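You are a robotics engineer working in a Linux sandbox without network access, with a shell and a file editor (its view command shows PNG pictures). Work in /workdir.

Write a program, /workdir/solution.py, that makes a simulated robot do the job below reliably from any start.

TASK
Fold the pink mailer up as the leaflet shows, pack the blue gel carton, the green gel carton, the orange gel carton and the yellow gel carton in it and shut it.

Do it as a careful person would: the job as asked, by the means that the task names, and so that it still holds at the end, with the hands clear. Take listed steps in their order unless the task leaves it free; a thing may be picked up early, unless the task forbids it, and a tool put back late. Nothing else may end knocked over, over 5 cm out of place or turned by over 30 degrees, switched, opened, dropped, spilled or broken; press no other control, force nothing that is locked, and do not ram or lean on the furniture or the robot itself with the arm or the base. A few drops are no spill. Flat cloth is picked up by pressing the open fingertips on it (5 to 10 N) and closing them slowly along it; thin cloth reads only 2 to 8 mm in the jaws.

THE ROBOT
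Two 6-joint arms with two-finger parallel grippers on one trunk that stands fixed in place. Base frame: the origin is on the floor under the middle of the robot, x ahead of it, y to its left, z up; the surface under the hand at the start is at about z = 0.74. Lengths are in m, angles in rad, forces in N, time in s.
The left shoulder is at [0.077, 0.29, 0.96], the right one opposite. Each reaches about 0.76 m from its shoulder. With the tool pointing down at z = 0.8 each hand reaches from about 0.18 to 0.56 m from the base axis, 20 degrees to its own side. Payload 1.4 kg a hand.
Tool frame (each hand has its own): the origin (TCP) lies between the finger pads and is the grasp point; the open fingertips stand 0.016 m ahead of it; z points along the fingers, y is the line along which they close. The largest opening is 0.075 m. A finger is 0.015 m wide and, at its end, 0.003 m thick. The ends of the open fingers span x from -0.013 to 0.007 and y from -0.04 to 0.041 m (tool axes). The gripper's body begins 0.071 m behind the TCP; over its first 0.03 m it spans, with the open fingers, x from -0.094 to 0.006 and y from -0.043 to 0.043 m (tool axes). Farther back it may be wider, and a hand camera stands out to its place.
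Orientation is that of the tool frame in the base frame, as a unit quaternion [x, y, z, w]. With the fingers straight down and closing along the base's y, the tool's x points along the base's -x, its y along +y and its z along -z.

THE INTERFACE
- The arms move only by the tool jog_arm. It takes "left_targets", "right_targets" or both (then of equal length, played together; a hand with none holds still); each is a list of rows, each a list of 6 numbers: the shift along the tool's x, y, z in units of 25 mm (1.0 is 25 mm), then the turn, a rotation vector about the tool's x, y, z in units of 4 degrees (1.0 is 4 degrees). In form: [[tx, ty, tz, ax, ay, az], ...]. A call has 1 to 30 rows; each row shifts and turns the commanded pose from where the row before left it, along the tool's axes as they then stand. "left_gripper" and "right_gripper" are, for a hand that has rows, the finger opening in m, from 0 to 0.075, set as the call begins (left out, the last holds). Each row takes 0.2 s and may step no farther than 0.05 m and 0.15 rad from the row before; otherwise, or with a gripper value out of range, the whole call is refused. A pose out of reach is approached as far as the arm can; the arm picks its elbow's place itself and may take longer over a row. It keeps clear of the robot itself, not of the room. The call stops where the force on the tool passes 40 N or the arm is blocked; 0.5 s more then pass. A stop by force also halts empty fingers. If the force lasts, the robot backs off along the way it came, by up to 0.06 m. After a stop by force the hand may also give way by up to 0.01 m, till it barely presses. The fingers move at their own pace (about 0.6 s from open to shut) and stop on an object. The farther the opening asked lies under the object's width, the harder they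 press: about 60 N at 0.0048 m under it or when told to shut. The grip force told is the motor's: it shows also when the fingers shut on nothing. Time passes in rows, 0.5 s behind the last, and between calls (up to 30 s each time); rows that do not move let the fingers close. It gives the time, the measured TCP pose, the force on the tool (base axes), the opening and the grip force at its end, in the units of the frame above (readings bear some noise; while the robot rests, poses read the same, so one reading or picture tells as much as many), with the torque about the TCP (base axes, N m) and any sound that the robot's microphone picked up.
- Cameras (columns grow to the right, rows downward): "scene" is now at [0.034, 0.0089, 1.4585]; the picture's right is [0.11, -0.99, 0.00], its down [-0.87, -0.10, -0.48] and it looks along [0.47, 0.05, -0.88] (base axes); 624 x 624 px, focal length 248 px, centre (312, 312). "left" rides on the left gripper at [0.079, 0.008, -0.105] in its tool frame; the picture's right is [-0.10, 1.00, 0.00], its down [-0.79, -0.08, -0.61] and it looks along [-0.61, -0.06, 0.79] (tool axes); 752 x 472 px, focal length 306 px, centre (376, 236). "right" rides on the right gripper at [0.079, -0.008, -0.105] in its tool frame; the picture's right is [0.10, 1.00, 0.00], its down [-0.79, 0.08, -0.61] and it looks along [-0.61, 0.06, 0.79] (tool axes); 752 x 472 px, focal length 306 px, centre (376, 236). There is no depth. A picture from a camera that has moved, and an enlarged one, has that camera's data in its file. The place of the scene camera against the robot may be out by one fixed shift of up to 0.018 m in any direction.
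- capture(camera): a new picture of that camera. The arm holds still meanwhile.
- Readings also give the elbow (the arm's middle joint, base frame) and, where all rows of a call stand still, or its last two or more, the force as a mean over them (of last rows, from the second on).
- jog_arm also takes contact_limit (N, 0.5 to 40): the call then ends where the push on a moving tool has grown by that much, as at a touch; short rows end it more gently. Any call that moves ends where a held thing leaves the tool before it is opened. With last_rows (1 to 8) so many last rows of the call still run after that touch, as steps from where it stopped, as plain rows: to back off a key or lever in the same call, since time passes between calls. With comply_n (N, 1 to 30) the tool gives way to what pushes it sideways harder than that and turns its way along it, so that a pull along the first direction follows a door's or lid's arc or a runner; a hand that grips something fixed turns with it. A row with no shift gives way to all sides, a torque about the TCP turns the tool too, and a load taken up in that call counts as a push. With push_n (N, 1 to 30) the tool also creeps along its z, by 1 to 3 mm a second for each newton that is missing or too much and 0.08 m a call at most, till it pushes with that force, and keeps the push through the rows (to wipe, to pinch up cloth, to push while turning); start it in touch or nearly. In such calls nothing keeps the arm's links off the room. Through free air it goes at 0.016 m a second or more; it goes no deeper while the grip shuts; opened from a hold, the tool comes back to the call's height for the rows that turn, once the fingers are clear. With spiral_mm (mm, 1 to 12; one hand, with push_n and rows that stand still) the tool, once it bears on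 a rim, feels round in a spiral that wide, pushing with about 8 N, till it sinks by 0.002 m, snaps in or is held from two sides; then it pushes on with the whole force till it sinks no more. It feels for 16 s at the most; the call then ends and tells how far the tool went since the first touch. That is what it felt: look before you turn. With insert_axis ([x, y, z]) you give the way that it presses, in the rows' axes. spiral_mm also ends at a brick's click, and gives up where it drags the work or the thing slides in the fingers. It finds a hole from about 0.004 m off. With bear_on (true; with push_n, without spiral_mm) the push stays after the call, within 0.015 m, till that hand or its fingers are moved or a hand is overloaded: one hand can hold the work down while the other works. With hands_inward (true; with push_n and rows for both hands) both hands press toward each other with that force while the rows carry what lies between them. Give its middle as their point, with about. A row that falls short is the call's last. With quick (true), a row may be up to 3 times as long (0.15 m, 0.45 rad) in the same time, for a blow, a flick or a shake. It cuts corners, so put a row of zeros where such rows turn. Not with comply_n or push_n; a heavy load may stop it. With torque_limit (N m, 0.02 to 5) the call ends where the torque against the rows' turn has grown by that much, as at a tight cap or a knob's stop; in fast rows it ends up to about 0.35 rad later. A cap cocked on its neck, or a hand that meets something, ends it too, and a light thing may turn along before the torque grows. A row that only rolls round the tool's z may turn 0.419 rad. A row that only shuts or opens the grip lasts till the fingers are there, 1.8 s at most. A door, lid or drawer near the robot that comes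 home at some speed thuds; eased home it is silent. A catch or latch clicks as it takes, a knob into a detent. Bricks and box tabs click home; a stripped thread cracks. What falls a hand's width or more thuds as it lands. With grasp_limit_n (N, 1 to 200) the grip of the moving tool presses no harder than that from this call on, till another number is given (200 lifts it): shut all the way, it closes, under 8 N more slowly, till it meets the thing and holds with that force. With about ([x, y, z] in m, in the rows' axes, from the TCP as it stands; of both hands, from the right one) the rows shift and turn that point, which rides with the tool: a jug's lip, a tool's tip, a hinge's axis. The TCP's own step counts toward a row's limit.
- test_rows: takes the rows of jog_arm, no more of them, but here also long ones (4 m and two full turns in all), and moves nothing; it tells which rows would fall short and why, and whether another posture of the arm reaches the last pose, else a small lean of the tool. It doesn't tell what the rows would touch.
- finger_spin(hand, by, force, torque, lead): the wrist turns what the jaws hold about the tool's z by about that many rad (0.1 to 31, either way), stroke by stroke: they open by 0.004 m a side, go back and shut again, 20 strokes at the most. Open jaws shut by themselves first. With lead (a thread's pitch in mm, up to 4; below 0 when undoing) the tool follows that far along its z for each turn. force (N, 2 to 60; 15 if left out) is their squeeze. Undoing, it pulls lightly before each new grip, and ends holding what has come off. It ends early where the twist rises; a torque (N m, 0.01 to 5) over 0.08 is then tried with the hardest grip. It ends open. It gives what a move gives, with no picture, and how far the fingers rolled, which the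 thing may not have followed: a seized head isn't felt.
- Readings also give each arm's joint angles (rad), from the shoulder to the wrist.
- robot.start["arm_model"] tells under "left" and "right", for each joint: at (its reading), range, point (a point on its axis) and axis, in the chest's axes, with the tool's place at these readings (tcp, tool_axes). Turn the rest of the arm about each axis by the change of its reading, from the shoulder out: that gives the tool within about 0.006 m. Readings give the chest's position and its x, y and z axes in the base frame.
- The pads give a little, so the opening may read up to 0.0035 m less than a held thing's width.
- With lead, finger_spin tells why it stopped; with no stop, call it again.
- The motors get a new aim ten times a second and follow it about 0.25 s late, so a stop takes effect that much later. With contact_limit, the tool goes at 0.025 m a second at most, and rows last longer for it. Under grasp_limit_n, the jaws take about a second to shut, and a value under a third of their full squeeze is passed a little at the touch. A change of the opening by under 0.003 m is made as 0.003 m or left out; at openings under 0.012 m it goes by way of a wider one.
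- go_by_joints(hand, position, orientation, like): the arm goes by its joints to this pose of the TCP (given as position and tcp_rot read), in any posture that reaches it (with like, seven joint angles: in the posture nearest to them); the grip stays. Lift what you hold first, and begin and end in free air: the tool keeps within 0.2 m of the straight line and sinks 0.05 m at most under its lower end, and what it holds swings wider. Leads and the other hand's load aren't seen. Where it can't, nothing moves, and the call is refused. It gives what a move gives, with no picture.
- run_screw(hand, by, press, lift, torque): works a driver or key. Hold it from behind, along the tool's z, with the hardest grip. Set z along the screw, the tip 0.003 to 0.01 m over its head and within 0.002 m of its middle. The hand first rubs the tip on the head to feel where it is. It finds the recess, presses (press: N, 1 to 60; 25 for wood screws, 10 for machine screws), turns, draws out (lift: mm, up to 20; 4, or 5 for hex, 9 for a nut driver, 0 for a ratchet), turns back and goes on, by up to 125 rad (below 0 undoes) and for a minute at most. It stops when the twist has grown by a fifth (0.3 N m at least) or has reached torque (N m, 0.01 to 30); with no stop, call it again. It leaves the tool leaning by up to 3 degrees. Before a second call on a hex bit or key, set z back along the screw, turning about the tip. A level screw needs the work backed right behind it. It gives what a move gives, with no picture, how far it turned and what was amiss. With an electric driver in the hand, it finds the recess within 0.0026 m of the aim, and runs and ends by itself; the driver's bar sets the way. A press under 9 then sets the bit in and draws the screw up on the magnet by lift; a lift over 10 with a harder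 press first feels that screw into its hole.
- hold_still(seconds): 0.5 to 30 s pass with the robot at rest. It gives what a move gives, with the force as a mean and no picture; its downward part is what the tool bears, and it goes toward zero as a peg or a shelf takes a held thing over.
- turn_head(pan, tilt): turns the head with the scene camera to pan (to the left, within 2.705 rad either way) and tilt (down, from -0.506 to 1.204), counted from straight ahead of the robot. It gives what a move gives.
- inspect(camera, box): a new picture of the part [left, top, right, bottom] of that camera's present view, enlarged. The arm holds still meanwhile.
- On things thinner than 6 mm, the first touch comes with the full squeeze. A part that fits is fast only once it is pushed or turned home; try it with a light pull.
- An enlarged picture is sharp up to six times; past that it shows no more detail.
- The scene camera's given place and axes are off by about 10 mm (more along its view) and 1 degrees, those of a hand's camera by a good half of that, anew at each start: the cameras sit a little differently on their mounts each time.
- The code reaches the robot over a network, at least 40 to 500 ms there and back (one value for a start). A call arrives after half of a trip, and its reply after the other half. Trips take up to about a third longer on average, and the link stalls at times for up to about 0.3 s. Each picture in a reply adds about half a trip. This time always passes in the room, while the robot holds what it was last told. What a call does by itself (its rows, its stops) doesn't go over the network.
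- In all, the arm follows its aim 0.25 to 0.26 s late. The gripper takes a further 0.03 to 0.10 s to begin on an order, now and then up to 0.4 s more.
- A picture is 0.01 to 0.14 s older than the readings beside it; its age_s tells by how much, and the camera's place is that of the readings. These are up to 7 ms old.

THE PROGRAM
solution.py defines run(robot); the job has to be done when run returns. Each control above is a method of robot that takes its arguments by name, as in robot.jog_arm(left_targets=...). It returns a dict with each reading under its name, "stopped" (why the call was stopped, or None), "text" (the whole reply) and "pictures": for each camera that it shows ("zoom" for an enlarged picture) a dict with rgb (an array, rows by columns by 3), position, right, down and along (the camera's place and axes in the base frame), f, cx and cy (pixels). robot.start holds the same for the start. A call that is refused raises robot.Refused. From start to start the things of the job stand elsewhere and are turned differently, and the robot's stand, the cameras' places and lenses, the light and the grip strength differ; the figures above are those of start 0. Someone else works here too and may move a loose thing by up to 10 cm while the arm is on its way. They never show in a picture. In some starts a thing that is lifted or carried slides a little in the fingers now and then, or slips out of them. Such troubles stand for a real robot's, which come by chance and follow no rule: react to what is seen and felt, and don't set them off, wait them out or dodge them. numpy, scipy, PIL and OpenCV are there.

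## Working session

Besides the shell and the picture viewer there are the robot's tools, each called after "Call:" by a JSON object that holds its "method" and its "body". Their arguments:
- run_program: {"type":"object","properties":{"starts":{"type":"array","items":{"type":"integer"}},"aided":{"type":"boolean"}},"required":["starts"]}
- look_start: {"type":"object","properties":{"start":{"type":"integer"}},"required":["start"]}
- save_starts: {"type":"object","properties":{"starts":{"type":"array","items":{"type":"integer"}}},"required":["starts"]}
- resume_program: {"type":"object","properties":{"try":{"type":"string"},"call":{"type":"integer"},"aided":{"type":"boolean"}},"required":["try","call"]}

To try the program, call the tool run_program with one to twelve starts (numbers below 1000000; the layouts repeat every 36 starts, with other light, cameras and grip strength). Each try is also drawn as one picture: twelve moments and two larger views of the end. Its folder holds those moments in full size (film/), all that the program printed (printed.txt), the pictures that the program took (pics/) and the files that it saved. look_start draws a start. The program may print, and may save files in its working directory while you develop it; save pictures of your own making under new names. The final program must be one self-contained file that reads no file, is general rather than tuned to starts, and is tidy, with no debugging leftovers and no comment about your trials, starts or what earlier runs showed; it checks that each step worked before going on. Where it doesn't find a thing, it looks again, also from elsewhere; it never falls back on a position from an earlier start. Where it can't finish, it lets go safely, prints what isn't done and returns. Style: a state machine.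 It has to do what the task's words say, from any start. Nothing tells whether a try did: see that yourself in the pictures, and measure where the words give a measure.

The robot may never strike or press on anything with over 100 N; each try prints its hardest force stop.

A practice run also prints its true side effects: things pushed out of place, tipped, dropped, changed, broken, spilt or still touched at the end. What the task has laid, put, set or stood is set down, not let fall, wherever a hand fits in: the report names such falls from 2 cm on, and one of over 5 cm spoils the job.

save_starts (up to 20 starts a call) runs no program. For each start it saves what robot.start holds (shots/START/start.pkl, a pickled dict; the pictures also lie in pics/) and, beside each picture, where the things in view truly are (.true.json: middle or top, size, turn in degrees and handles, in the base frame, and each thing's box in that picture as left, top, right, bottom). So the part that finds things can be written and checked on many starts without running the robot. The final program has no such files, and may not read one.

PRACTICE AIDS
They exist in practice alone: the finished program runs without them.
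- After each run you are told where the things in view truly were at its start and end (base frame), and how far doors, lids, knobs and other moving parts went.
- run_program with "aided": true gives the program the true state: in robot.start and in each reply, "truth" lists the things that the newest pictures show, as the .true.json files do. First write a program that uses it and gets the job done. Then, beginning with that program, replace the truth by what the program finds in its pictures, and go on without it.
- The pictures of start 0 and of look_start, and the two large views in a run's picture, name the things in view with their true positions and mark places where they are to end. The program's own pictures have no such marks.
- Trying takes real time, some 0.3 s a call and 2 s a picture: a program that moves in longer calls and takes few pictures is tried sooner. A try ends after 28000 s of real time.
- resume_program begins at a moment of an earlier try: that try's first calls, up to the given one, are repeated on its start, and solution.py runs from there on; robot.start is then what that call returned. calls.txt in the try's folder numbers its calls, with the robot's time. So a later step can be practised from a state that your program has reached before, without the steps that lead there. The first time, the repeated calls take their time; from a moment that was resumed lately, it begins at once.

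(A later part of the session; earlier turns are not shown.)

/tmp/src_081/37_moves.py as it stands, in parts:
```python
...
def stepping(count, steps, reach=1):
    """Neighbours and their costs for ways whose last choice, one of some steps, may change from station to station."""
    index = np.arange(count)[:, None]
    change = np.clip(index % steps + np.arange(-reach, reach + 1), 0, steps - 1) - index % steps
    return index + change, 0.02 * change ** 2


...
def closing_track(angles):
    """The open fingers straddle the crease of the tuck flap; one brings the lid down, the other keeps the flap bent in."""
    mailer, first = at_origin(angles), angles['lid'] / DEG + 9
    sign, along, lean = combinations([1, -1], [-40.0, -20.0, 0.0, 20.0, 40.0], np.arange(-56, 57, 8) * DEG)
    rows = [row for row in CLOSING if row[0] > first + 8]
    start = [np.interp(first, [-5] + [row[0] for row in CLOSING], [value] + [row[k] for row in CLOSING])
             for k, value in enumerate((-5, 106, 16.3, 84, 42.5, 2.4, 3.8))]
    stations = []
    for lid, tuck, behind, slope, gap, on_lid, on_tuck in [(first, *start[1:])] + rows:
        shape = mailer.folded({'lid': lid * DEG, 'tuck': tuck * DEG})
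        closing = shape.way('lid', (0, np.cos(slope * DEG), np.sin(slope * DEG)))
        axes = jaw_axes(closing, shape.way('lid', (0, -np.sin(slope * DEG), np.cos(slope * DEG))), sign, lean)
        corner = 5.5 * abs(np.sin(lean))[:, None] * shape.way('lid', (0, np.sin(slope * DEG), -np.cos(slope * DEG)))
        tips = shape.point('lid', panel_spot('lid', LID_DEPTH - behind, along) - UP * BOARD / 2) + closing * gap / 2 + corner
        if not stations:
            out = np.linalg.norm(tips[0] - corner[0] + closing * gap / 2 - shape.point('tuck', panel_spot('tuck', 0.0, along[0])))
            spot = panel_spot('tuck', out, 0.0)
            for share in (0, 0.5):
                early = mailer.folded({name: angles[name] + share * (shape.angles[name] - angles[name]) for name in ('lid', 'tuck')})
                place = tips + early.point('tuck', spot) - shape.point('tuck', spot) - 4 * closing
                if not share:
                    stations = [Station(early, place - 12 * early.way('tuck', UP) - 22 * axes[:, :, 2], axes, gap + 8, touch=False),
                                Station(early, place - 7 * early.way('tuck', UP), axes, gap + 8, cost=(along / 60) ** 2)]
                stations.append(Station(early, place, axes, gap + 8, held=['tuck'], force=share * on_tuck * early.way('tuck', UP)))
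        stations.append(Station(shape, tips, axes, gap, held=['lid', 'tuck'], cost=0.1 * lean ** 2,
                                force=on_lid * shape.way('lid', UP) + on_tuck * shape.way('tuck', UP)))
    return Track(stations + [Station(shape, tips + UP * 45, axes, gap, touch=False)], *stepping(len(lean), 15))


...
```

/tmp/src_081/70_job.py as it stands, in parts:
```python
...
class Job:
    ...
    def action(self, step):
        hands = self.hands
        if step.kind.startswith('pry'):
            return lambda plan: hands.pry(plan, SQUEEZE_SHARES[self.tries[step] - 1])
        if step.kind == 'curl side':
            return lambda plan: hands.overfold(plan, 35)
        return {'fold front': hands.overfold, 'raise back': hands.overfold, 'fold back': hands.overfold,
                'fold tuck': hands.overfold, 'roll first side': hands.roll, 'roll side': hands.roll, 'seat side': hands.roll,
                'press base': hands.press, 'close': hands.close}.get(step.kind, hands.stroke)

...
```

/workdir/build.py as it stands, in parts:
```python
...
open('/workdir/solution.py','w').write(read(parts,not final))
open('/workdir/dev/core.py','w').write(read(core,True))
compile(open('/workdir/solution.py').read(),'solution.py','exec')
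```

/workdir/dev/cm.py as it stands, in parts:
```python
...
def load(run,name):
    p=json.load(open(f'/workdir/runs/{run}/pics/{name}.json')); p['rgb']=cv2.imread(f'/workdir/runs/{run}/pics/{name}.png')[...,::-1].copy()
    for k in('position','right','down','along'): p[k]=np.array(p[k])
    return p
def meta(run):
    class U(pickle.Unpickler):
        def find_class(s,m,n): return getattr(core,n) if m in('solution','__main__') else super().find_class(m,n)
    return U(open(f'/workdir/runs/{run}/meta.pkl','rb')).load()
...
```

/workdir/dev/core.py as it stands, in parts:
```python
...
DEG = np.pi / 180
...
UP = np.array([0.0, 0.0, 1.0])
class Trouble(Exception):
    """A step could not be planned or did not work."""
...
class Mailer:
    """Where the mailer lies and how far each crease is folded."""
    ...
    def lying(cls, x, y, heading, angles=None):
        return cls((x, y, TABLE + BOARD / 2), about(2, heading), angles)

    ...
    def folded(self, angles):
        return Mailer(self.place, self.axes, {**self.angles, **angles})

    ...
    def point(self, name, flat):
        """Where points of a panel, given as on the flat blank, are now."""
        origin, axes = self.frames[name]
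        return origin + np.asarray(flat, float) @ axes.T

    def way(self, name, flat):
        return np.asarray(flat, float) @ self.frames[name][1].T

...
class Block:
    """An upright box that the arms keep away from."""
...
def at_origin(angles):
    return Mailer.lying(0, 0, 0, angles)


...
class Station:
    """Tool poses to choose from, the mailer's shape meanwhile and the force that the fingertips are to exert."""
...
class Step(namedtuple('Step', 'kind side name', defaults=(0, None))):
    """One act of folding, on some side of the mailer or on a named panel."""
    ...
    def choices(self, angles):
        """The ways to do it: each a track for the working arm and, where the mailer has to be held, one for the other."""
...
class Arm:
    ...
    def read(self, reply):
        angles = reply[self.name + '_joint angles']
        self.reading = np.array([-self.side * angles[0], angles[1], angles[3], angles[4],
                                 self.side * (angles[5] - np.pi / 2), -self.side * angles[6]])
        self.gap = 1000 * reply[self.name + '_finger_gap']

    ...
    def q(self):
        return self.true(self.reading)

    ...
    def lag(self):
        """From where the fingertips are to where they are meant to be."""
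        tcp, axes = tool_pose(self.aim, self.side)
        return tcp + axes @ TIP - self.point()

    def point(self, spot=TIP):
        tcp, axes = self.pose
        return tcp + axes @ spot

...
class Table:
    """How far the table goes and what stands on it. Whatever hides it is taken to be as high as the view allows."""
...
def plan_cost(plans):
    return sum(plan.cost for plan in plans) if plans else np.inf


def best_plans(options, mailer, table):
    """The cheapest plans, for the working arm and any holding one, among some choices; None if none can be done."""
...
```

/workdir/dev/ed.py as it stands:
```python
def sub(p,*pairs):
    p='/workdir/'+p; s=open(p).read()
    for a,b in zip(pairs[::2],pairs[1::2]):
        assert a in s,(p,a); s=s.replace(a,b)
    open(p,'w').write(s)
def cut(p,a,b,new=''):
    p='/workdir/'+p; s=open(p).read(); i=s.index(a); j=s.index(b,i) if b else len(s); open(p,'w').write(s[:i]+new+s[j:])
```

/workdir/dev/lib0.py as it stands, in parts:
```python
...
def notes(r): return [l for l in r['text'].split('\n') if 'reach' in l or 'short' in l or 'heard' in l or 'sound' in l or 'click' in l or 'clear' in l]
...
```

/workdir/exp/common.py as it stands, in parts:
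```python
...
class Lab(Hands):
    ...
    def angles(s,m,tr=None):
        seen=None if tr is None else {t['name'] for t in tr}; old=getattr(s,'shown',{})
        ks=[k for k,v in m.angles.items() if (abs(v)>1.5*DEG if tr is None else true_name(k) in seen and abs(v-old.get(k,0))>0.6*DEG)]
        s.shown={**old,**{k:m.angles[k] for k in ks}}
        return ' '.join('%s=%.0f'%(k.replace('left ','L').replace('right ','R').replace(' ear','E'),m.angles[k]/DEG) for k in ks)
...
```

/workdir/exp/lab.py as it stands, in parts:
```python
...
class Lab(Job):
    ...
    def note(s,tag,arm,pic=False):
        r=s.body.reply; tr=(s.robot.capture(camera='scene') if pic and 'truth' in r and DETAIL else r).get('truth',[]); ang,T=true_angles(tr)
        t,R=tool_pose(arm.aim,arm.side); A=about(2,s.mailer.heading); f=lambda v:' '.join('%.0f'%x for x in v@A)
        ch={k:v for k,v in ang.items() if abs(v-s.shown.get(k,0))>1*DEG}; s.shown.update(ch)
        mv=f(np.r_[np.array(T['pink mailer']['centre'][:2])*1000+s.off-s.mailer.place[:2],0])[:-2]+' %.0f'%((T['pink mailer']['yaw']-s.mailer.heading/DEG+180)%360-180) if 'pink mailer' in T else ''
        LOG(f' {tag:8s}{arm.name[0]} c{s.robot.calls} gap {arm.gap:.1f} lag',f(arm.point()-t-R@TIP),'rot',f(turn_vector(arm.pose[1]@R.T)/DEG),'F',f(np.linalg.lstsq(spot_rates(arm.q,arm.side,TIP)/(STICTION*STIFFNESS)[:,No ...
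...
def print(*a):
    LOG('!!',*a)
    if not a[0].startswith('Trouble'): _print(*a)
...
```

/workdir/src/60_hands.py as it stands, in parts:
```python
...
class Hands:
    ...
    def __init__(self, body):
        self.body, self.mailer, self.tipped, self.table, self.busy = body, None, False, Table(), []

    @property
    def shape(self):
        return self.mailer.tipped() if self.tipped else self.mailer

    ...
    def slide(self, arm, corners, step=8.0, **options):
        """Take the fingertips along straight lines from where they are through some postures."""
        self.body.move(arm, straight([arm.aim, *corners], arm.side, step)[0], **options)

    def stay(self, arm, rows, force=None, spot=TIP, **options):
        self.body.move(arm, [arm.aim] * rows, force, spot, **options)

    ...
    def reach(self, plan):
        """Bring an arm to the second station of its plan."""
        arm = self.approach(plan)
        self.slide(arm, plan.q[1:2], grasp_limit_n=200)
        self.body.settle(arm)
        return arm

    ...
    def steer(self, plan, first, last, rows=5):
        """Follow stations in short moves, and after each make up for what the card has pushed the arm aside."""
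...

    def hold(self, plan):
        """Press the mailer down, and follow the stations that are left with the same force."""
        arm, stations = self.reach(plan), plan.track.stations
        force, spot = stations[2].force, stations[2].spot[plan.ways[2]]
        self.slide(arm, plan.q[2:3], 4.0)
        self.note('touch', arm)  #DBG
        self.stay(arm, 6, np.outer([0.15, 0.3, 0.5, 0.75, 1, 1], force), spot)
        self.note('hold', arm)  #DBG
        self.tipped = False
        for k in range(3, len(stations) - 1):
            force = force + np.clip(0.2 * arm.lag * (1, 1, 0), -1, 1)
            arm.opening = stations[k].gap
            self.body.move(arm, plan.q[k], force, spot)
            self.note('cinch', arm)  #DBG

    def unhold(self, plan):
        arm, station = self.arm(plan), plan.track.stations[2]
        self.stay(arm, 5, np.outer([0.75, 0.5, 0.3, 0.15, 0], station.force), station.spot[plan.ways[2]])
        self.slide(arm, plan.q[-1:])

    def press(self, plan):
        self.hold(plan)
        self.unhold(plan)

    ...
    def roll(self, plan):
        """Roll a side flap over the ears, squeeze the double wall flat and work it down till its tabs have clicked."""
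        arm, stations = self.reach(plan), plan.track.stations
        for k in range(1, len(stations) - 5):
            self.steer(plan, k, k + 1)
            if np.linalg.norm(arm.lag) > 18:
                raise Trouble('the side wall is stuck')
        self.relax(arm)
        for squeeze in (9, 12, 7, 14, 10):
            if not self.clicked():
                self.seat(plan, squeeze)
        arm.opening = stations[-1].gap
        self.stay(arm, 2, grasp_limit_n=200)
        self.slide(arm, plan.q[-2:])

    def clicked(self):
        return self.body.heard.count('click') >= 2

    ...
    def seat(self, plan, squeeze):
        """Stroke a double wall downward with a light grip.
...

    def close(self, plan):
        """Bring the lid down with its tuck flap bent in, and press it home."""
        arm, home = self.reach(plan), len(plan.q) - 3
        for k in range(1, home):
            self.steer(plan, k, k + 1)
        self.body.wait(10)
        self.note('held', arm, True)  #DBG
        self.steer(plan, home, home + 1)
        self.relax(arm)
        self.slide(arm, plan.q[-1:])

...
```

```bash
cd /workdir; cat dev/seat.py; python3 dev/seat.py 080 081 | cut -c1-200
```

```text
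import sys,re,glob
for f in sorted(sum((glob.glob('/workdir/runs/%s_start*/notes.txt'%r) for r in sys.argv[1:]),[])):
    L=open(f).read().split('\n'); i=0
    for i,l in enumerate(L):
        if l.startswith('== roll') or l.startswith('== seat'):
            j=next(k for k in range(i,len(L)) if L[k].startswith('##') or k==len(L)-1); B=L[i:j]
            ang={}
            for x in B:
                if x.startswith(' seat'): break
                ang.update(re.findall(r' (F|B)=(\d+)',x))
            seats=[x for x in B if x.startswith(' seat')]; rounds=sum(x.startswith(' seat 0.8') for x in seats)
            clicks=[k for k,x in enumerate(B) if 'SOUND' in x and 'click' in x]
            at=''
            if clicks:
                nx=B[clicks[-1]+1] if clicks[-1]+1<len(B) else ''; at=' '.join(nx.split()[:3])+' '+''.join(re.findall(r'gap (\S+)',nx))+' n%d'%sum(B[k].count('click') for k in clicks)
            sq=[x for x in B if x.startswith(' squeezed')]
            z=re.findall(r'z \[(.*?)\]',B[1])[0]; tip=re.findall(r'tip \[(.*?)\]',B[1])[0].split()[1]
            print(f.split('/')[-2][1:].replace('_start',':'),l[3:].split(' t')[0].replace(' side',''),'v',tip,'z',z,ang,'rounds',rounds,'steps',len(seats),'flat',re.findall(r'gap (\S+)',sq[-1])[0] if sq else '','|',at)
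80:36 roll first (right) RL 0.3 v -20. z -7.4  4.1 -5.4 {'F': '85', 'B': '91'} rounds 5 steps 60 flat 8.3 | 
80:36 roll first (right) RL 0.3 v 10. z -6.9  5.3 -5.  {'F': '92', 'B': '85'} rounds 5 steps 59 flat 8.6 | seat 2.2 15r 9.4 n2
80:36 roll (left) LR 0.2 v -10. z  7.4  4.1 -5.4 {} rounds 1 steps 4 flat 8.3 | seat 1.6 9l 9.4 n2
80:38 roll first (right) RL 0.1 v -20. z -7.8  2.8 -5.7 {'F': '89', 'B': '88'} rounds 1 steps 2 flat 8.6 | seat 1.1 8r 9.2 n2
80:38 roll (left) LR 0.1 v -20. z  7.4  4.1 -5.4 {} rounds 0 steps 0 flat  | 
80:38 seat (left) LR 0.1 v -20. z  0.   4.1 -9.1 {} rounds 1 steps 4 flat 8.6 | seat 1.6 8l 9.2 n2
80:39 roll first (right) RL 0.2 v 0. z -7.4  4.1 -5.4 {'F': '91', 'B': '85'} rounds 5 steps 60 flat 9.3 |   n2
80:39 roll (left) LR 0.0 v -20. z  7.4  4.1 -5.4 {} rounds 1 steps 5 flat 8.6 | seat 1.8 8l 9.3 n2
80:40 roll first (right) RL 0.2 v -30. z -7.8  2.8 -5.7 {'B': '86', 'F': '84'} rounds 1 steps 5 flat 8.4 | seat 1.8 14r 9.6 n2
80:40 roll (left) LR 0.1 v -30. z  7.8  2.8 -5.7 {'B': '88'} rounds 0 steps 0 flat  |   n2
80:40 seat (left) LR 0.1 v -20. z  0.   4.1 -9.1 {} rounds 5 steps 60 flat 8.7 | 
80:45 roll first (right) RL 0.1 v -20. z -7.4  4.1 -5.4 {'F': '90', 'B': '89'} rounds 1 steps 3 flat 8.6 | seat 1.3 12r 9.4 n2
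80:45 roll (left) LR 0.0 v -20. z  7.4  4.1 -5.4 {} rounds 1 steps 3 flat 8.5 | seat 1.3 9l 9.2 n2
80:48 roll first (right) RL 0.2 v -30. z -7.8  2.8 -5.7 {'B': '87', 'F': '88'} rounds 0 steps 0 flat 8.6 | squeezedr c687 gap 8.6 n2
80:48 roll (left) LR 0.2 v -10. z  7.4  4.1 -5.4 {} rounds 1 steps 2 flat 8.6 | seat 1.1 7l 9.3 n2
80:56 roll first (right) RL 0.2 v -20. z -7.4  4.1 -5.4 {'B': '88', 'F': '91'} rounds 0 steps 0 flat  | 
80:56 seat (right) RL 0.0 v -30. z  0.   1.4 -9.9 {} rounds 0 steps 0 flat  | 
80:56 roll first (right) RL 0.3 v 10. z -6.1  5.3 -5.9 {'B': '89', 'F': '91'} rounds 1 steps 5 flat 8.5 | seat 1.8 7r 9.2 n2
80:56 roll (left) LR 0.1 v -20. z  7.4  4.1 -5.4 {} rounds 0 steps 0 flat  | 
80:56 seat (left) LR 0.1 v -20. z  0.   4.1 -9.1 {'F': '91'} rounds 0 steps 0 flat 8.8 | squeezedl c899 gap 8.5 n2
81:43 roll first (right) RL 0.2 v -30. z -7.8  2.8 -5.7 {'B': '86', 'F': '91'} rounds 3 steps 32 flat 8.7 | seat 2.2 12r 9.4 n2
81:43 roll (left) LR 0.1 v -10. z  7.4  4.1 -5.4 {} rounds 1 steps 4 flat 8.5 | seat 1.6 12l 9.4 n2
81:44 roll first (right) RL 0.2 v -30. z -7.8  2.8 -5.7 {'B': '86', 'F': '85'} rounds 1 steps 10 flat 8.6 | seat 2.2 15r 9.4 n2
81:44 roll (left) LR 0.0 v -30. z  7.8  2.8 -5.7 {} rounds 0 steps 0 flat  | STOP stopped in  n2
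81:52 roll first (right) RL 0.2 v -30. z -7.8  2.8 -5.7 {'B': '88', 'F': '87'} rounds 0 steps 0 flat  | at 13 r 13.0 n2
81:52 roll (left) LR 0.1 v -10. z  7.4  4.1 -5.4 {} rounds 1 steps 2 flat 8.6 | seat 1.1 8l 9.4 n2
81:57 roll first (right) RL 0.2 v -30. z -7.8  2.8 -5.7 {'B': '84', 'F': '92'} rounds 5 steps 55 flat 9.0 | 
81:57 roll first (right) RL 0.2 v 10. z -6.2  6.4 -4.5 {'B': '91', 'F': '84'} rounds 5 steps 56 flat 8.6 | 
81:57 roll first (right) RL 0.4 v -30. z -7.5  2.8 -6.1 {'B': '85', 'F': '92'} rounds 5 steps 55 flat 8.6 | 
81:57 roll first (right) RL 0.4 v 10. z -6.6  5.3 -5.4 {'B': '86', 'F': '92'} rounds 5 steps 60 flat 8.6 | 
81:57 roll first (right) RL 0.6 v 10. z -6.2  6.4 -4.5 {'B': '86', 'F': '91'} rounds 5 steps 60 flat 8.6 | 
81:57 roll first (right) RL 0.6 v -30. z -7.8  2.8 -5.7 {} rounds 0 steps 0 flat  | 
81:61 roll first (right) RL 0.2 v -30. z -7.8  2.8 -5.7 {'B': '89', 'F': '88'} rounds 0 steps 0 flat  | STOP stopped in  n2
81:61 roll (left) LR 0.0 v -20. z  7.4  4.1 -5.4 {'F': '90'} rounds 0 steps 0 flat  | 
81:61 roll (left) LR 0.3 v 10. z  6.1  5.3 -5.9 {} rounds 0 steps 0 flat  |   n2
81:67 roll first (right) RL 0.2 v -30. z -7.8  2.8 -5.7 {'B': '88', 'F': '86'} rounds 0 steps 0 flat 8.6 | squeezedr c722 gap 8.6 n2
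81:67 roll (left) LR 0.1 v -20. z  7.4  4.1 -5.4 {} rounds 1 steps 2 flat 8.6 | seat 1.1 7l 9.4 n2
81:73 roll first (right) RL 0.3 v -20. z -7.4  4.1 -5.4 {'B': '90', 'F': '87'} rounds 1 steps 4 flat 8.4 | seat 1.6 11r 9.2 n2
81:73 roll (left) LR 0.3 v -20. z  7.4  4.1 -5.4 {} rounds 1 steps 3 flat 8.4 | seat 1.3 9l 9.2 n2
81:89 roll first (right) RL 0.3 v -20. z -7.4  4.1 -5.4 {'F': '91', 'B': '90'} rounds 0 steps 0 flat  | 
81:89 roll first (right) RL 0.4 v 10. z -6.1  5.3 -5.9 {'F': '91', 'B': '87'} rounds 5 steps 58 flat 8.6 | 
81:89 seat (right) RL 0.0 v -30. z -0.   2.8 -9.6 {'F': '90'} rounds 1 steps 5 flat 8.6 | seat 1.8 16r 9.4 n2
81:89 roll (left) LR 0.0 v -30. z  7.8  2.8 -5.7 {} rounds 1 steps 2 flat 8.6 | seat 1.1 9l 9.4 n2
81:92 roll first (right) RL 0.2 v -30. z -7.8  2.8 -5.7 {'F': '92', 'B': '88'} rounds 1 steps 5 flat 8.6 | seat 1.8 12r 9.4 n2
81:92 roll (left) LR 0.0 v -20. z  7.4  4.1 -5.4 {} rounds 1 steps 2 flat 8.6 | seat 1.1 8l 9.4 n2
```

```bash
cd /workdir; cat > dev/cinch.py <<'E'
import sys,re,glob
for f in sorted(sum((glob.glob('/workdir/runs/%s_start*/notes.txt'%r) for r in sys.argv[1:]),[])):
    L=open(f).read().split('\n'); ang={}; out=None
    for l in L:
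        ang.update(re.findall(r' (F|B)=(\d+)',l.split(' ERR ')[0]))
        if l.startswith('== roll first'): out=[f.split('/')[-2][1:].replace('_start',':')]
        if out and l.split()[:1] in(['touch'],['hold'],['cinch']): out.append('%s/%s'%(ang['F'],ang['B']))
        if out and l.startswith(' at 13') or out and l.startswith('##'): out.append('| %s/%s'%(ang['F'],ang['B'])); print(*out); out=None
E
python3 dev/cinch.py 079 080 081
```

```text
80:36 79/70 82/70 82/74 82/80 82/84 83/86 85/90 | 85/91
80:36 83/81 83/81 86/82 88/84 90/85 92/86 92/86 | 92/85
80:38 77/67 79/67 81/72 82/76 84/81 86/84 88/86 | 89/88
80:39 78/69 78/78 82/81 85/84 89/86 92/87 92/79 | 89/83
80:40 78/67 78/67 78/72 78/77 80/81 82/84 84/88 | 84/86
80:45 76/71 76/71 80/75 82/79 85/82 88/85 90/88 | 90/89
80:48 78/70 78/70 81/74 83/80 84/82 86/85 88/87 | 88/87
80:56 77/70 77/70 80/74 83/79 85/83 88/86 91/88 | 83/80
80:56 83/78 83/78 85/81 87/83 89/86 90/88 91/89 | 91/89
81:43 78/70 78/72 82/75 83/78 86/81 89/84 91/87 | 91/86
81:44 78/68 78/68 78/73 78/78 81/82 82/85 84/88 | 85/86
81:52 78/66 78/66 78/72 78/77 80/80 82/84 84/87 | 87/88
81:57 76/68 76/80 81/82 86/84 89/86 92/87 92/85 | 92/84
81:57 83/81 83/82 85/86 88/89 90/91 88/91 82/91 | 84/91
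81:57 83/79 83/89 85/89 88/89 90/89 92/89 92/86 | 92/85
81:57 83/80 83/84 84/84 87/85 90/86 92/88 92/88 | 92/86
81:57 83/81 83/83 84/85 87/86 89/88 90/90 92/91 | 91/86
81:61 78/67 78/67 82/71 82/76 83/80 84/84 85/87 | 88/89
81:67 77/70 77/70 80/75 81/79 82/83 84/85 85/87 | 86/87
81:73 78/70 78/70 80/74 80/78 83/82 84/86 86/88 | 86/90
81:89 78/69 80/69 82/75 84/80 86/84 88/87 90/89 | 83/79
81:89 86/79 87/79 88/82 90/85 91/88 91/90 91/92 | 91/87
81:92 80/68 81/67 83/73 85/80 87/83 90/86 92/87 | 92/87
```

```bash
cd /workdir; python3 - <<'E'
import sys; sys.path.insert(0,'dev')
from ed import *
sub('src/60_hands.py','''    def hold(self, plan):
        """Press the mailer down, and follow the stations that are left with the same force."""
        arm, stations = self.reach(plan), plan.track.stations
        force, spot = stations[2].force, stations[2].spot[plan.ways[2]]
        self.slide(arm, plan.q[2:3], 4.0)
        self.note('touch', arm)  #DBG
        self.stay(arm, 6, np.outer([0.15, 0.3, 0.5, 0.75, 1, 1], force), spot)
        self.note('hold', arm)  #DBG
        self.tipped = False
        for k in range(3, len(stations) - 1):
''','''    def bear_down(self, plan, k):
        """Go to a station and build up its force; gives that force and its spot."""
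        arm, station = self.arm(plan), plan.track.stations[k]
        arm.opening = station.gap
        self.slide(arm, plan.q[k:k + 1], 4.0)
        self.note('touch', arm)  #DBG
        self.stay(arm, 6, np.outer([0.15, 0.3, 0.5, 0.75, 1, 1], station.force), station.spot[plan.ways[k]])
        self.note('hold', arm)  #DBG
        return station.force, station.spot[plan.ways[k]]

    def hold(self, plan):
        """Press the mailer down, and follow the stations that are left with the same force."""
        arm, stations = self.reach(plan), plan.track.stations
        force, spot = self.bear_down(plan, 2)
        self.holder, self.tipped = plan, False
        for k in range(3, len(stations) - 1):
''','''        self.body, self.mailer, self.tipped, self.table, self.busy = body, None, False, Table(), []
''','''        self.body, self.table, self.busy = body, Table(), []
        self.mailer, self.tipped, self.holder = None, False, None
''','''        for squeeze in (9, 12, 7, 14, 10):
            if not self.clicked():
                self.seat(plan, squeeze)
''','''        for again, squeeze in enumerate((9, 12, 7, 14, 10)):
            if again and not self.clicked():
                self.hold_anew()
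            if not self.clicked():
                self.seat(plan, squeeze)
''','''    def press(self, plan):
''','''    def hold_anew(self):
        """Let the walls spring back from under the holding hand, since one that leans inward jams the side wall."""
        self.unhold(self.holder)
        self.bear_down(self.holder, len(self.holder.q) * 5 // 8)

    def press(self, plan):
''')
E
for r in 081_start67 081_start43 081_start92 080_start45; do grep -A18 -m1 '== close' runs/$r/notes.txt | cut -c1-130; done
```

```text
== close (middle) R 0.0 t2211
   tip [ 20.   97.8 208.8] z [-8.3 -1.5 -5.4] x [ 5.6 -2.2 -8. ]
   check 283 9
 at 2    r c1132 gap 50.8 lag 1 1 -2 rot -0 -0 -0 F -0 -0 -0 W 1 12 | lid=-10 tuck=68 RBE=90 | mv 0 0 -0 
 at 3    r c1134 gap 50.8 lag -1 -2 1 rot -0 0 -0 F 0 -1 -2 W 1 2 | lid=-2 tuck=75 | mv 0 0 -0 
 at 4    r c1136 gap 43.6 lag 4 -3 -13 rot -1 -2 0 F 0 -1 -2 W 1 8 | lid=13 tuck=71 RFE=90 | mv 0 0 -0 
 at 5    r c1139 gap 43.6 lag 0 5 3 rot 1 0 -0 F -1 -1 -1 W 1 10 | lid=15 Lw=90 | mv -0 -34 -6 
 at 6    r c1141 gap 43.6 lag -2 6 6 rot 1 1 -0 F -1 -1 -2 W 1 8 | lid=24 | mv -1 -49 -9 
 at 7    r c1143 gap 43.6 lag -4 5 6 rot 1 1 0 F -1 -0 -5 W 1 6 | lid=44 | mv -2 -53 -9 
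 at 8    r c1144 gap 43.6 lag -6 -2 -0 rot -1 1 1 F 1 -1 -1 W 1 2 | lid=70 | mv -2 -53 -9 
 at 9    r c1145 gap 43.6 lag -2 2 -0 rot 1 1 0 F 2 1 -2 W 0 8 | lid=80 | mv -2 -53 -9 
 at 10   r c1148 gap 60.1 lag 5 -12 -4 rot -2 -1 0 F 0 -2 -2 W 0 7 | lid=84 tuck=66 | mv 6 -77 -14 
 at 11   r c1149 gap 63.0 lag 5 -8 8 rot -1 -2 0 F -1 2 -9 W 1 11 | F=91 lid=86 tuck=56 | mv 7 -78 -14 
 at 12   r c1150 gap 63.0 lag 7 -5 20 rot -1 -1 0 F -4 6 -19 W 0 21 | tuck=48 | mv 7 -78 -14 
 held    r c1151 gap 63.0 lag 7 -6 19 rot -1 -1 0 F -4 6 -19 W 0 21 | tuck=42 | mv 6 -78 -14 
 at 13   r c1152 gap 63.4 lag 6 -5 17 rot 0 -1 0 F -5 7 -15 W 1 16 |  | mv 6 -78 -14 
## c1157 close (middle) R 0.0 -> lid=54 tuck=40 | (307,54,-16) moved 79 d0.10
== close (middle) L 0.1 t2273
   tip [-40.  -50.9 146.5] z [ 2.8  4.  -8.7] x [ 9.6 -1.1  2.5]
== close (middle) R 0.0 t2346
   tip [  0.   99.1 211.3] z [-8.3 -1.4 -5.4] x [ 5.6 -2.1 -8. ]
   check 290 3
 at 2    r c1064 gap 50.3 lag 1 1 -4 rot -0 -0 0 F -1 0 -1 W 1 12 | lid=-13 tuck=70 Rw=89 | mv -0 -2 0 
 at 3    r c1066 gap 50.3 lag -0 -1 -0 rot -0 -0 -0 F -1 -0 -2 W 1 8 | lid=-6 tuck=80 | mv -0 -2 0 
 at 4    r c1068 gap 43.5 lag -0 -7 -2 rot -2 -0 0 F -0 -0 -4 W 1 7 | lid=-7 tuck=108 | mv -0 -2 0 
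 at 5    r c1071 gap 43.9 lag 0 4 1 rot 1 0 0 F -0 0 -4 W 1 7 | lid=11 tuck=115 | mv -0 -2 0 
 at 6    r c1073 gap 41.5 lag -0 9 6 rot 1 0 -0 F -1 1 -6 W 1 7 | lid=25 tuck=117 | mv -0 -2 0 
 at 7    r c1075 gap 41.5 lag 0 -5 -4 rot -1 -0 0 F -0 2 -6 W 1 9 | lid=53 tuck=113 | mv -0 -2 0 
 at 8    r c1076 gap 41.7 lag 1 -2 -6 rot -1 -1 0 F 1 1 -2 W 1 11 | lid=66 tuck=109 | mv 1 4 1 
 at 9    r c1077 gap 41.1 lag 0 9 0 rot 2 0 -0 F 1 1 -3 W 1 8 | lid=72 tuck=102 | mv 1 15 0 
 at 10   r c1080 gap 60.5 lag 4 -10 -2 rot -2 -1 0 F 0 -3 -1 W 1 2 | lid=79 tuck=99 | mv 6 -7 -2 
 at 11   r c1081 gap 60.4 lag 3 -7 -0 rot -1 -1 -0 F -1 -1 -3 W 0 6 | F=90 lid=85 tuck=94 | mv 6 -7 -2 
 at 12   r c1082 gap 60.4 lag 3 -6 1 rot -0 -1 -0 F -1 2 -8 W 1 5 | lid=91 tuck=89 | mv 6 -7 -2 
 held    r c1083 gap 60.4 lag 4 -5 1 rot -0 -1 -0 F -1 1 -7 W 1 8 |  | mv 6 -7 -2 
 at 13   r c1084 gap 60.4 lag -7 4 5 rot 2 1 -0 F -0 -1 4 W 1 7 |  | mv 6 -7 -2 
## c1089 close (middle) R 0.0 -> lid=91 tuck=90 | (374,55,-5) moved 8 d0.03
## c1092 (look) ->  | (374,55,-5) moved 0 d0.03
!! Done: the mailer is folded, packed and shut.
== close (middle) L 0.0 t2230
   tip [  0.  103.4 213.6] z [ 7.4 -1.8 -6.4] x [-6.7 -2.  -7.2]
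   check 285 1
 at 2    l c1243 gap 50.3 lag 1 -0 -0 rot -0 -0 -0 F 0 -0 -1 W 8 1 | B=89 lid=-15 Rw=91 | mv 1 5 2 
 at 3    l c1245 gap 50.3 lag -3 -2 -2 rot -1 1 0 F 0 -1 -2 W 1 0 | B=91 lid=-7 tuck=82 | mv 1 5 2 
 at 4    l c1247 gap 44.5 lag -1 -4 3 rot -1 0 0 F 2 -1 -6 W 6 1 | lid=-2 tuck=105 | mv 1 5 2 
 at 5    l c1250 gap 41.7 lag 2 4 -2 rot 1 -0 -0 F 1 0 -3 W 7 1 | lid=11 tuck=119 | mv 1 5 2 
 at 6    l c1252 gap 41.7 lag 2 7 8 rot 2 -1 0 F 1 -0 -4 W 8 1 | lid=25 tuck=116 | mv 1 5 2 
 at 7    l c1254 gap 41.7 lag 2 -2 -1 rot -0 -0 -0 F 0 2 -6 W 6 1 | lid=50 | mv 1 5 2 
 at 8    l c1255 gap 41.7 lag 2 -1 -1 rot -0 -0 0 F -0 3 -5 W 6 1 | lid=62 tuck=117 | mv 0 6 2 
 at 9    l c1256 gap 42.1 lag -2 8 1 rot 2 1 0 F -0 2 -5 W 7 1 | lid=71 tuck=110 | mv -4 19 1 
 at 10   l c1259 gap 60.5 lag -3 -8 -4 rot -2 1 0 F 0 -2 -2 W 3 1 | lid=80 tuck=98 | mv -5 5 4 
 at 11   l c1260 gap 63.2 lag -3 -6 -2 rot -1 1 -0 F 1 -0 -4 W 4 0 | lid=86 tuck=94 | mv -5 5 4 
 at 12   l c1261 gap 63.2 lag -4 -4 -0 rot -1 1 0 F 1 1 -7 W 8 1 | lid=91 tuck=88 | mv -5 5 4 
 held    l c1262 gap 63.2 lag -4 -4 0 rot -0 1 0 F 1 1 -7 W 7 1 |  | mv -5 5 4 
 at 13   l c1263 gap 63.2 lag 7 2 5 rot 1 -1 0 F 0 -1 4 W 6 1 |  | mv -5 5 4 
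## c1268 close (middle) L 0.0 -> lid=90 tuck=90 | (362,67,12) moved 6 d0.02
## c1271 (look) ->  | (362,67,12) moved 0 d0.02
!! Done: the mailer is folded, packed and shut.
== close (middle) R 0.0 t2241
   tip [ 20.   97.1 215.1] z [-8.3 -1.3 -5.4] x [ 5.6 -1.9 -8.1]
   check 331 7
 at 2    r c1181 gap 50.2 lag -0 1 -3 rot -0 -0 -0 F -1 0 -1 | lid=-13 tuck=63 RFE=90 Rw=88 | mv 0 -2 -0 
 at 3    r c1183 gap 50.2 lag -1 -2 -0 rot -0 -0 0 F -0 -0 -2 | lid=-6 tuck=80 | mv 0 -2 -0 
 at 4    r c1185 gap 44.5 lag -0 -6 -2 rot -1 -0 1 F -1 -0 -5 | tuck=108 | mv 0 -2 -0 
 at 5    r c1188 gap 41.7 lag -1 4 -0 rot 1 -0 -0 F -1 0 -4 | B=91 lid=11 tuck=117 | mv 0 -2 -0 
 at 6    r c1190 gap 41.7 lag -1 7 7 rot 2 1 -1 F -1 0 -5 | lid=25 | mv 0 -2 -0 
 at 7    r c1192 gap 41.9 lag -2 1 1 rot 0 0 0 F -0 2 -6 | lid=48 tuck=121 | mv 0 -2 -0 
 at 8    r c1193 gap 41.9 lag -0 -4 -7 rot -1 -0 0 F 2 1 -2 | lid=68 tuck=114 | mv 2 2 1 
 at 9    r c1194 gap 41.9 lag 4 8 -2 rot 1 -0 -1 F 1 2 -3 | lid=74 tuck=106 Rw=89 | mv 5 14 2 
 at 10   r c1197 gap 61.1 lag 2 -9 -2 rot -2 -0 0 F 0 -2 -2 | lid=80 tuck=98 | mv 9 -3 -4 
 at 11   r c1198 gap 61.0 lag 0 -7 -1 rot -1 -1 0 F -0 -0 -2 | F=89 lid=87 tuck=93 | mv 9 -3 -4 
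 at 12   r c1199 gap 60.8 lag 2 -4 3 rot -0 -1 -0 F -1 2 -8 | lid=91 tuck=89 | mv 9 -3 -4 
 held    r c1200 gap 61.0 lag 2 -3 3 rot -0 -1 -0 F -1 2 -7 |  | mv 9 -3 -4 
 at 13   r c1201 gap 61.0 lag -8 5 8 rot 1 2 -0 F -0 0 2 |  | mv 9 -3 -4 
## c1206 close (middle) R 0.0 -> lid=89 tuck=90 | (357,130,-4) moved 9 d0.09
## c1209 (look) ->  | (356,130,-4) moved 0 d0.09
!! Done: the mailer is folded, packed and shut.
```

```bash
cd /workdir; export OMP_NUM_THREADS=1; cat > /tmp/cl.py <<'E'
import sys; sys.path.insert(0,'/workdir/dev')
from g2 import *
import pickle
for f in sorted(glob.glob('/workdir/runs/08[01]_start*/meta.pkl')):
    d=pickle.load(open(f,'rb')); L=d['looks']; ks=[k for k,l in enumerate(L) if l['line'].startswith('close')]
    if not ks: continue
    l=L[ks[0]]; m=Mailer.lying(*l['prior'][:3],l['before']); t=Table(); t.tray=Block(*d['tray']); t.inside=d['inside']; t.field=np.repeat(d['field'],2,0)
    p=best_plans(Step('close').choices(m.angles),m,t)
    print(f.split('/')[-2],'lid %.0f tuck %.0f'%(m.angles['lid']/DEG,m.angles['tuck']/DEG),l['line'],'%.2f'%plan_cost(p),p and p[0].side,p and (p[0].ways%15).tolist())
E
python3 /tmp/cl.py > /tmp/before.txt
python3 - <<'E'
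import sys; sys.path.insert(0,'dev')
from ed import *
sub('src/37_moves.py','''    """The open fingers straddle the crease of the tuck flap; one brings the lid down, the other keeps the flap bent in."""
    mailer, first = at_origin(angles), angles['lid'] / DEG + 9
''','''    """The open fingers straddle the crease of the tuck flap; one brings the lid down, the other keeps the flap bent in.

    The first push on the flap takes the lid along, and the finger follows it, else it would slide off over the crease.
    """
    mailer, first = at_origin(angles), angles['lid'] / DEG + np.interp(angles['tuck'] / DEG, [68, 100], [16, 8])
''','''            for share in (0, 0.5):
                early = mailer.folded({name: angles[name] + share * (shape.angles[name] - angles[name]) for name in ('lid', 'tuck')})
                place = tips + early.point('tuck', spot) - shape.point('tuck', spot) - 4 * closing
                if not share:
                    stations = [Station(early, place - 12 * early.way('tuck', UP) - 22 * axes[:, :, 2], axes, gap + 8, touch=False),
                                Station(early, place - 7 * early.way('tuck', UP), axes, gap + 8, cost=(along / 60) ** 2)]
                stations.append(Station(early, place, axes, gap + 8, held=['tuck'], force=share * on_tuck * early.way('tuck', UP)))
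''','''            for share in (0, 0.25, 0.6):
                early = mailer.folded({name: angles[name] + part * (shape.angles[name] - angles[name])
                                       for name, part in (('lid', 1 - (1 - share) ** 4), ('tuck', share))})
                place, normal = tips + early.point('tuck', spot) - shape.point('tuck', spot) - 6 * closing, early.way('tuck', UP)
                if not share:
                    stations = [Station(early, place - 12 * normal - 22 * axes[:, :, 2], axes, gap + 12, touch=False),
                                Station(early, place - 7 * normal, axes, gap + 12, cost=(along / 60) ** 2)]
                stations.append(Station(early, place, axes, gap + 12, held=['tuck'], force=share * on_tuck * normal))
''','''        stations.append(Station(shape, tips, axes, gap, held=['lid', 'tuck'], cost=0.1 * lean ** 2,
''','''            bent = len(stations)
        stations.append(Station(shape, tips, axes, gap, held=['lid', 'tuck'], cost=0.1 * lean ** 2,
''','''touch=False)], *stepping(len(lean), 15))''','''touch=False)], *stepping(len(lean), 15), bent=bent)''')
sub('src/60_hands.py','''    def close(self, plan):
        """Bring the lid down with its tuck flap bent in, and press it home."""
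        arm, home = self.reach(plan), len(plan.q) - 3
        for k in range(1, home):
            self.steer(plan, k, k + 1)
''','''    def close(self, plan, most_sag):
        """Bring the lid down with its tuck flap bent in, and press it home. The hand sags if the flap isn't under its finger."""
        arm, home = self.reach(plan), len(plan.q) - 3
        for k in range(2, home + 1):
            self.steer(plan, k - 1, k)
            if k == plan.track.facts['bent'] and arm.lag[2] > most_sag:
                raise Trouble('the finger has slid off the tuck flap')
''')
sub('src/70_job.py','''        return {'fold front'\
''','''        if step.kind == 'close':
            return lambda plan: hands.close(plan, 6 + 3 * self.tries[step])
        return {'fold front'\
''',"""'press base': hands.press, 'close': hands.close}""","""'press base': hands.press}""")
E
python3 build.py exp/lab.py exp/x.py; python3 /tmp/cl.py > /tmp/after.txt; paste -d'\n' /tmp/before.txt /tmp/after.txt
```

```text
080_start36 lid -18 tuck 67 close (middle) R 0.0 0.01 -1 [1, 1, 1, 1, 2, 3, 4, 5, 6, 6, 6, 6, 6, 6, 6]
080_start36 lid -18 tuck 67 close (middle) R 0.0 0.01 -1 [1, 1, 1, 1, 2, 3, 4, 5, 6, 6, 6, 6, 6, 6, 6, 6]
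080_start40 lid -16 tuck 67 close (middle) L 0.0 0.01 1 [13, 12, 12, 11, 10, 9, 8, 8, 8, 8, 8, 8, 8, 8, 8]
080_start40 lid -16 tuck 67 close (middle) L 0.0 0.01 1 [12, 12, 11, 10, 10, 9, 8, 8, 8, 8, 8, 8, 8, 8, 8, 8]
080_start45 lid -16 tuck 62 close (middle) R 0.0 0.04 -1 [0, 0, 0, 0, 1, 2, 3, 4, 5, 6, 6, 6, 6, 6, 6]
080_start45 lid -16 tuck 62 close (middle) R 0.0 0.02 -1 [0, 0, 0, 0, 1, 2, 3, 4, 5, 6, 6, 6, 6, 6, 6, 6]
080_start48 lid -17 tuck 72 close (middle) R 0.0 0.02 -1 [0, 0, 0, 1, 2, 3, 4, 5, 6, 6, 6, 6, 6, 6, 6]
080_start48 lid -17 tuck 72 close (middle) R 0.0 0.01 -1 [0, 0, 0, 1, 2, 3, 4, 5, 6, 6, 6, 6, 6, 6, 6, 6]
081_start43 lid -18 tuck 67 close (middle) R 0.0 0.02 -1 [0, 0, 0, 0, 1, 2, 3, 4, 5, 6, 6, 6, 6, 6, 6]
081_start43 lid -18 tuck 67 close (middle) R 0.0 0.01 -1 [0, 0, 0, 1, 2, 3, 4, 5, 6, 6, 6, 6, 6, 6, 6, 6]
081_start44 lid -18 tuck 66 close (middle) L 0.0 0.04 1 [14, 14, 14, 13, 12, 11, 10, 9, 8, 8, 8, 8, 8, 8, 8]
081_start44 lid -18 tuck 66 close (middle) L 0.0 0.01 1 [14, 14, 13, 12, 11, 11, 10, 9, 8, 8, 8, 8, 8, 8, 8, 8]
081_start52 lid -18 tuck 67 close (middle) R 0.0 0.02 -1 [0, 0, 0, 1, 2, 3, 4, 5, 6, 6, 6, 6, 6, 6, 6]
081_start52 lid -18 tuck 67 close (middle) R 0.0 0.01 -1 [0, 0, 0, 1, 2, 3, 4, 5, 6, 6, 6, 6, 6, 6, 6, 6]
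081_start61 lid -18 tuck 67 close (middle) L 0.0 0.02 1 [14, 14, 13, 12, 11, 10, 9, 8, 8, 8, 8, 8, 8, 8, 8]
081_start61 lid -18 tuck 67 close (middle) L 0.0 0.01 1 [13, 13, 12, 11, 11, 10, 9, 8, 8, 8, 8, 8, 8, 8, 8, 8]
081_start67 lid -18 tuck 71 close (middle) R 0.0 0.04 -1 [0, 0, 0, 0, 1, 2, 3, 4, 5, 6, 6, 6, 6, 6, 6]
081_start67 lid -18 tuck 71 close (middle) R 0.0 0.01 -1 [0, 0, 0, 0, 1, 2, 3, 4, 5, 6, 6, 6, 6, 6, 6, 6]
081_start73 lid -17 tuck 67 close (middle) R 0.0 0.01 -1 [1, 1, 1, 2, 3, 4, 5, 6, 6, 6, 6, 6, 6, 6, 6]
081_start73 lid -17 tuck 67 close (middle) R 0.0 0.01 -1 [2, 2, 2, 2, 3, 4, 5, 6, 6, 6, 6, 6, 6, 6, 6, 6]
081_start89 lid -17 tuck 69 close (middle) L 0.0 0.01 1 [13, 12, 12, 11, 10, 9, 8, 8, 8, 8, 8, 8, 8, 8, 8]
081_start89 lid -17 tuck 69 close (middle) L 0.0 0.01 1 [12, 11, 11, 10, 10, 9, 8, 8, 8, 8, 8, 8, 8, 8, 8, 8]
081_start92 lid -19 tuck 61 close (middle) L 0.0 0.01 1 [14, 13, 13, 12, 11, 10, 9, 8, 8, 8, 8, 8, 8, 8, 8]
081_start92 lid -19 tuck 61 close (middle) L 0.0 0.01 1 [13, 12, 12, 11, 10, 10, 9, 8, 8, 8, 8, 8, 8, 8, 8, 8]
```

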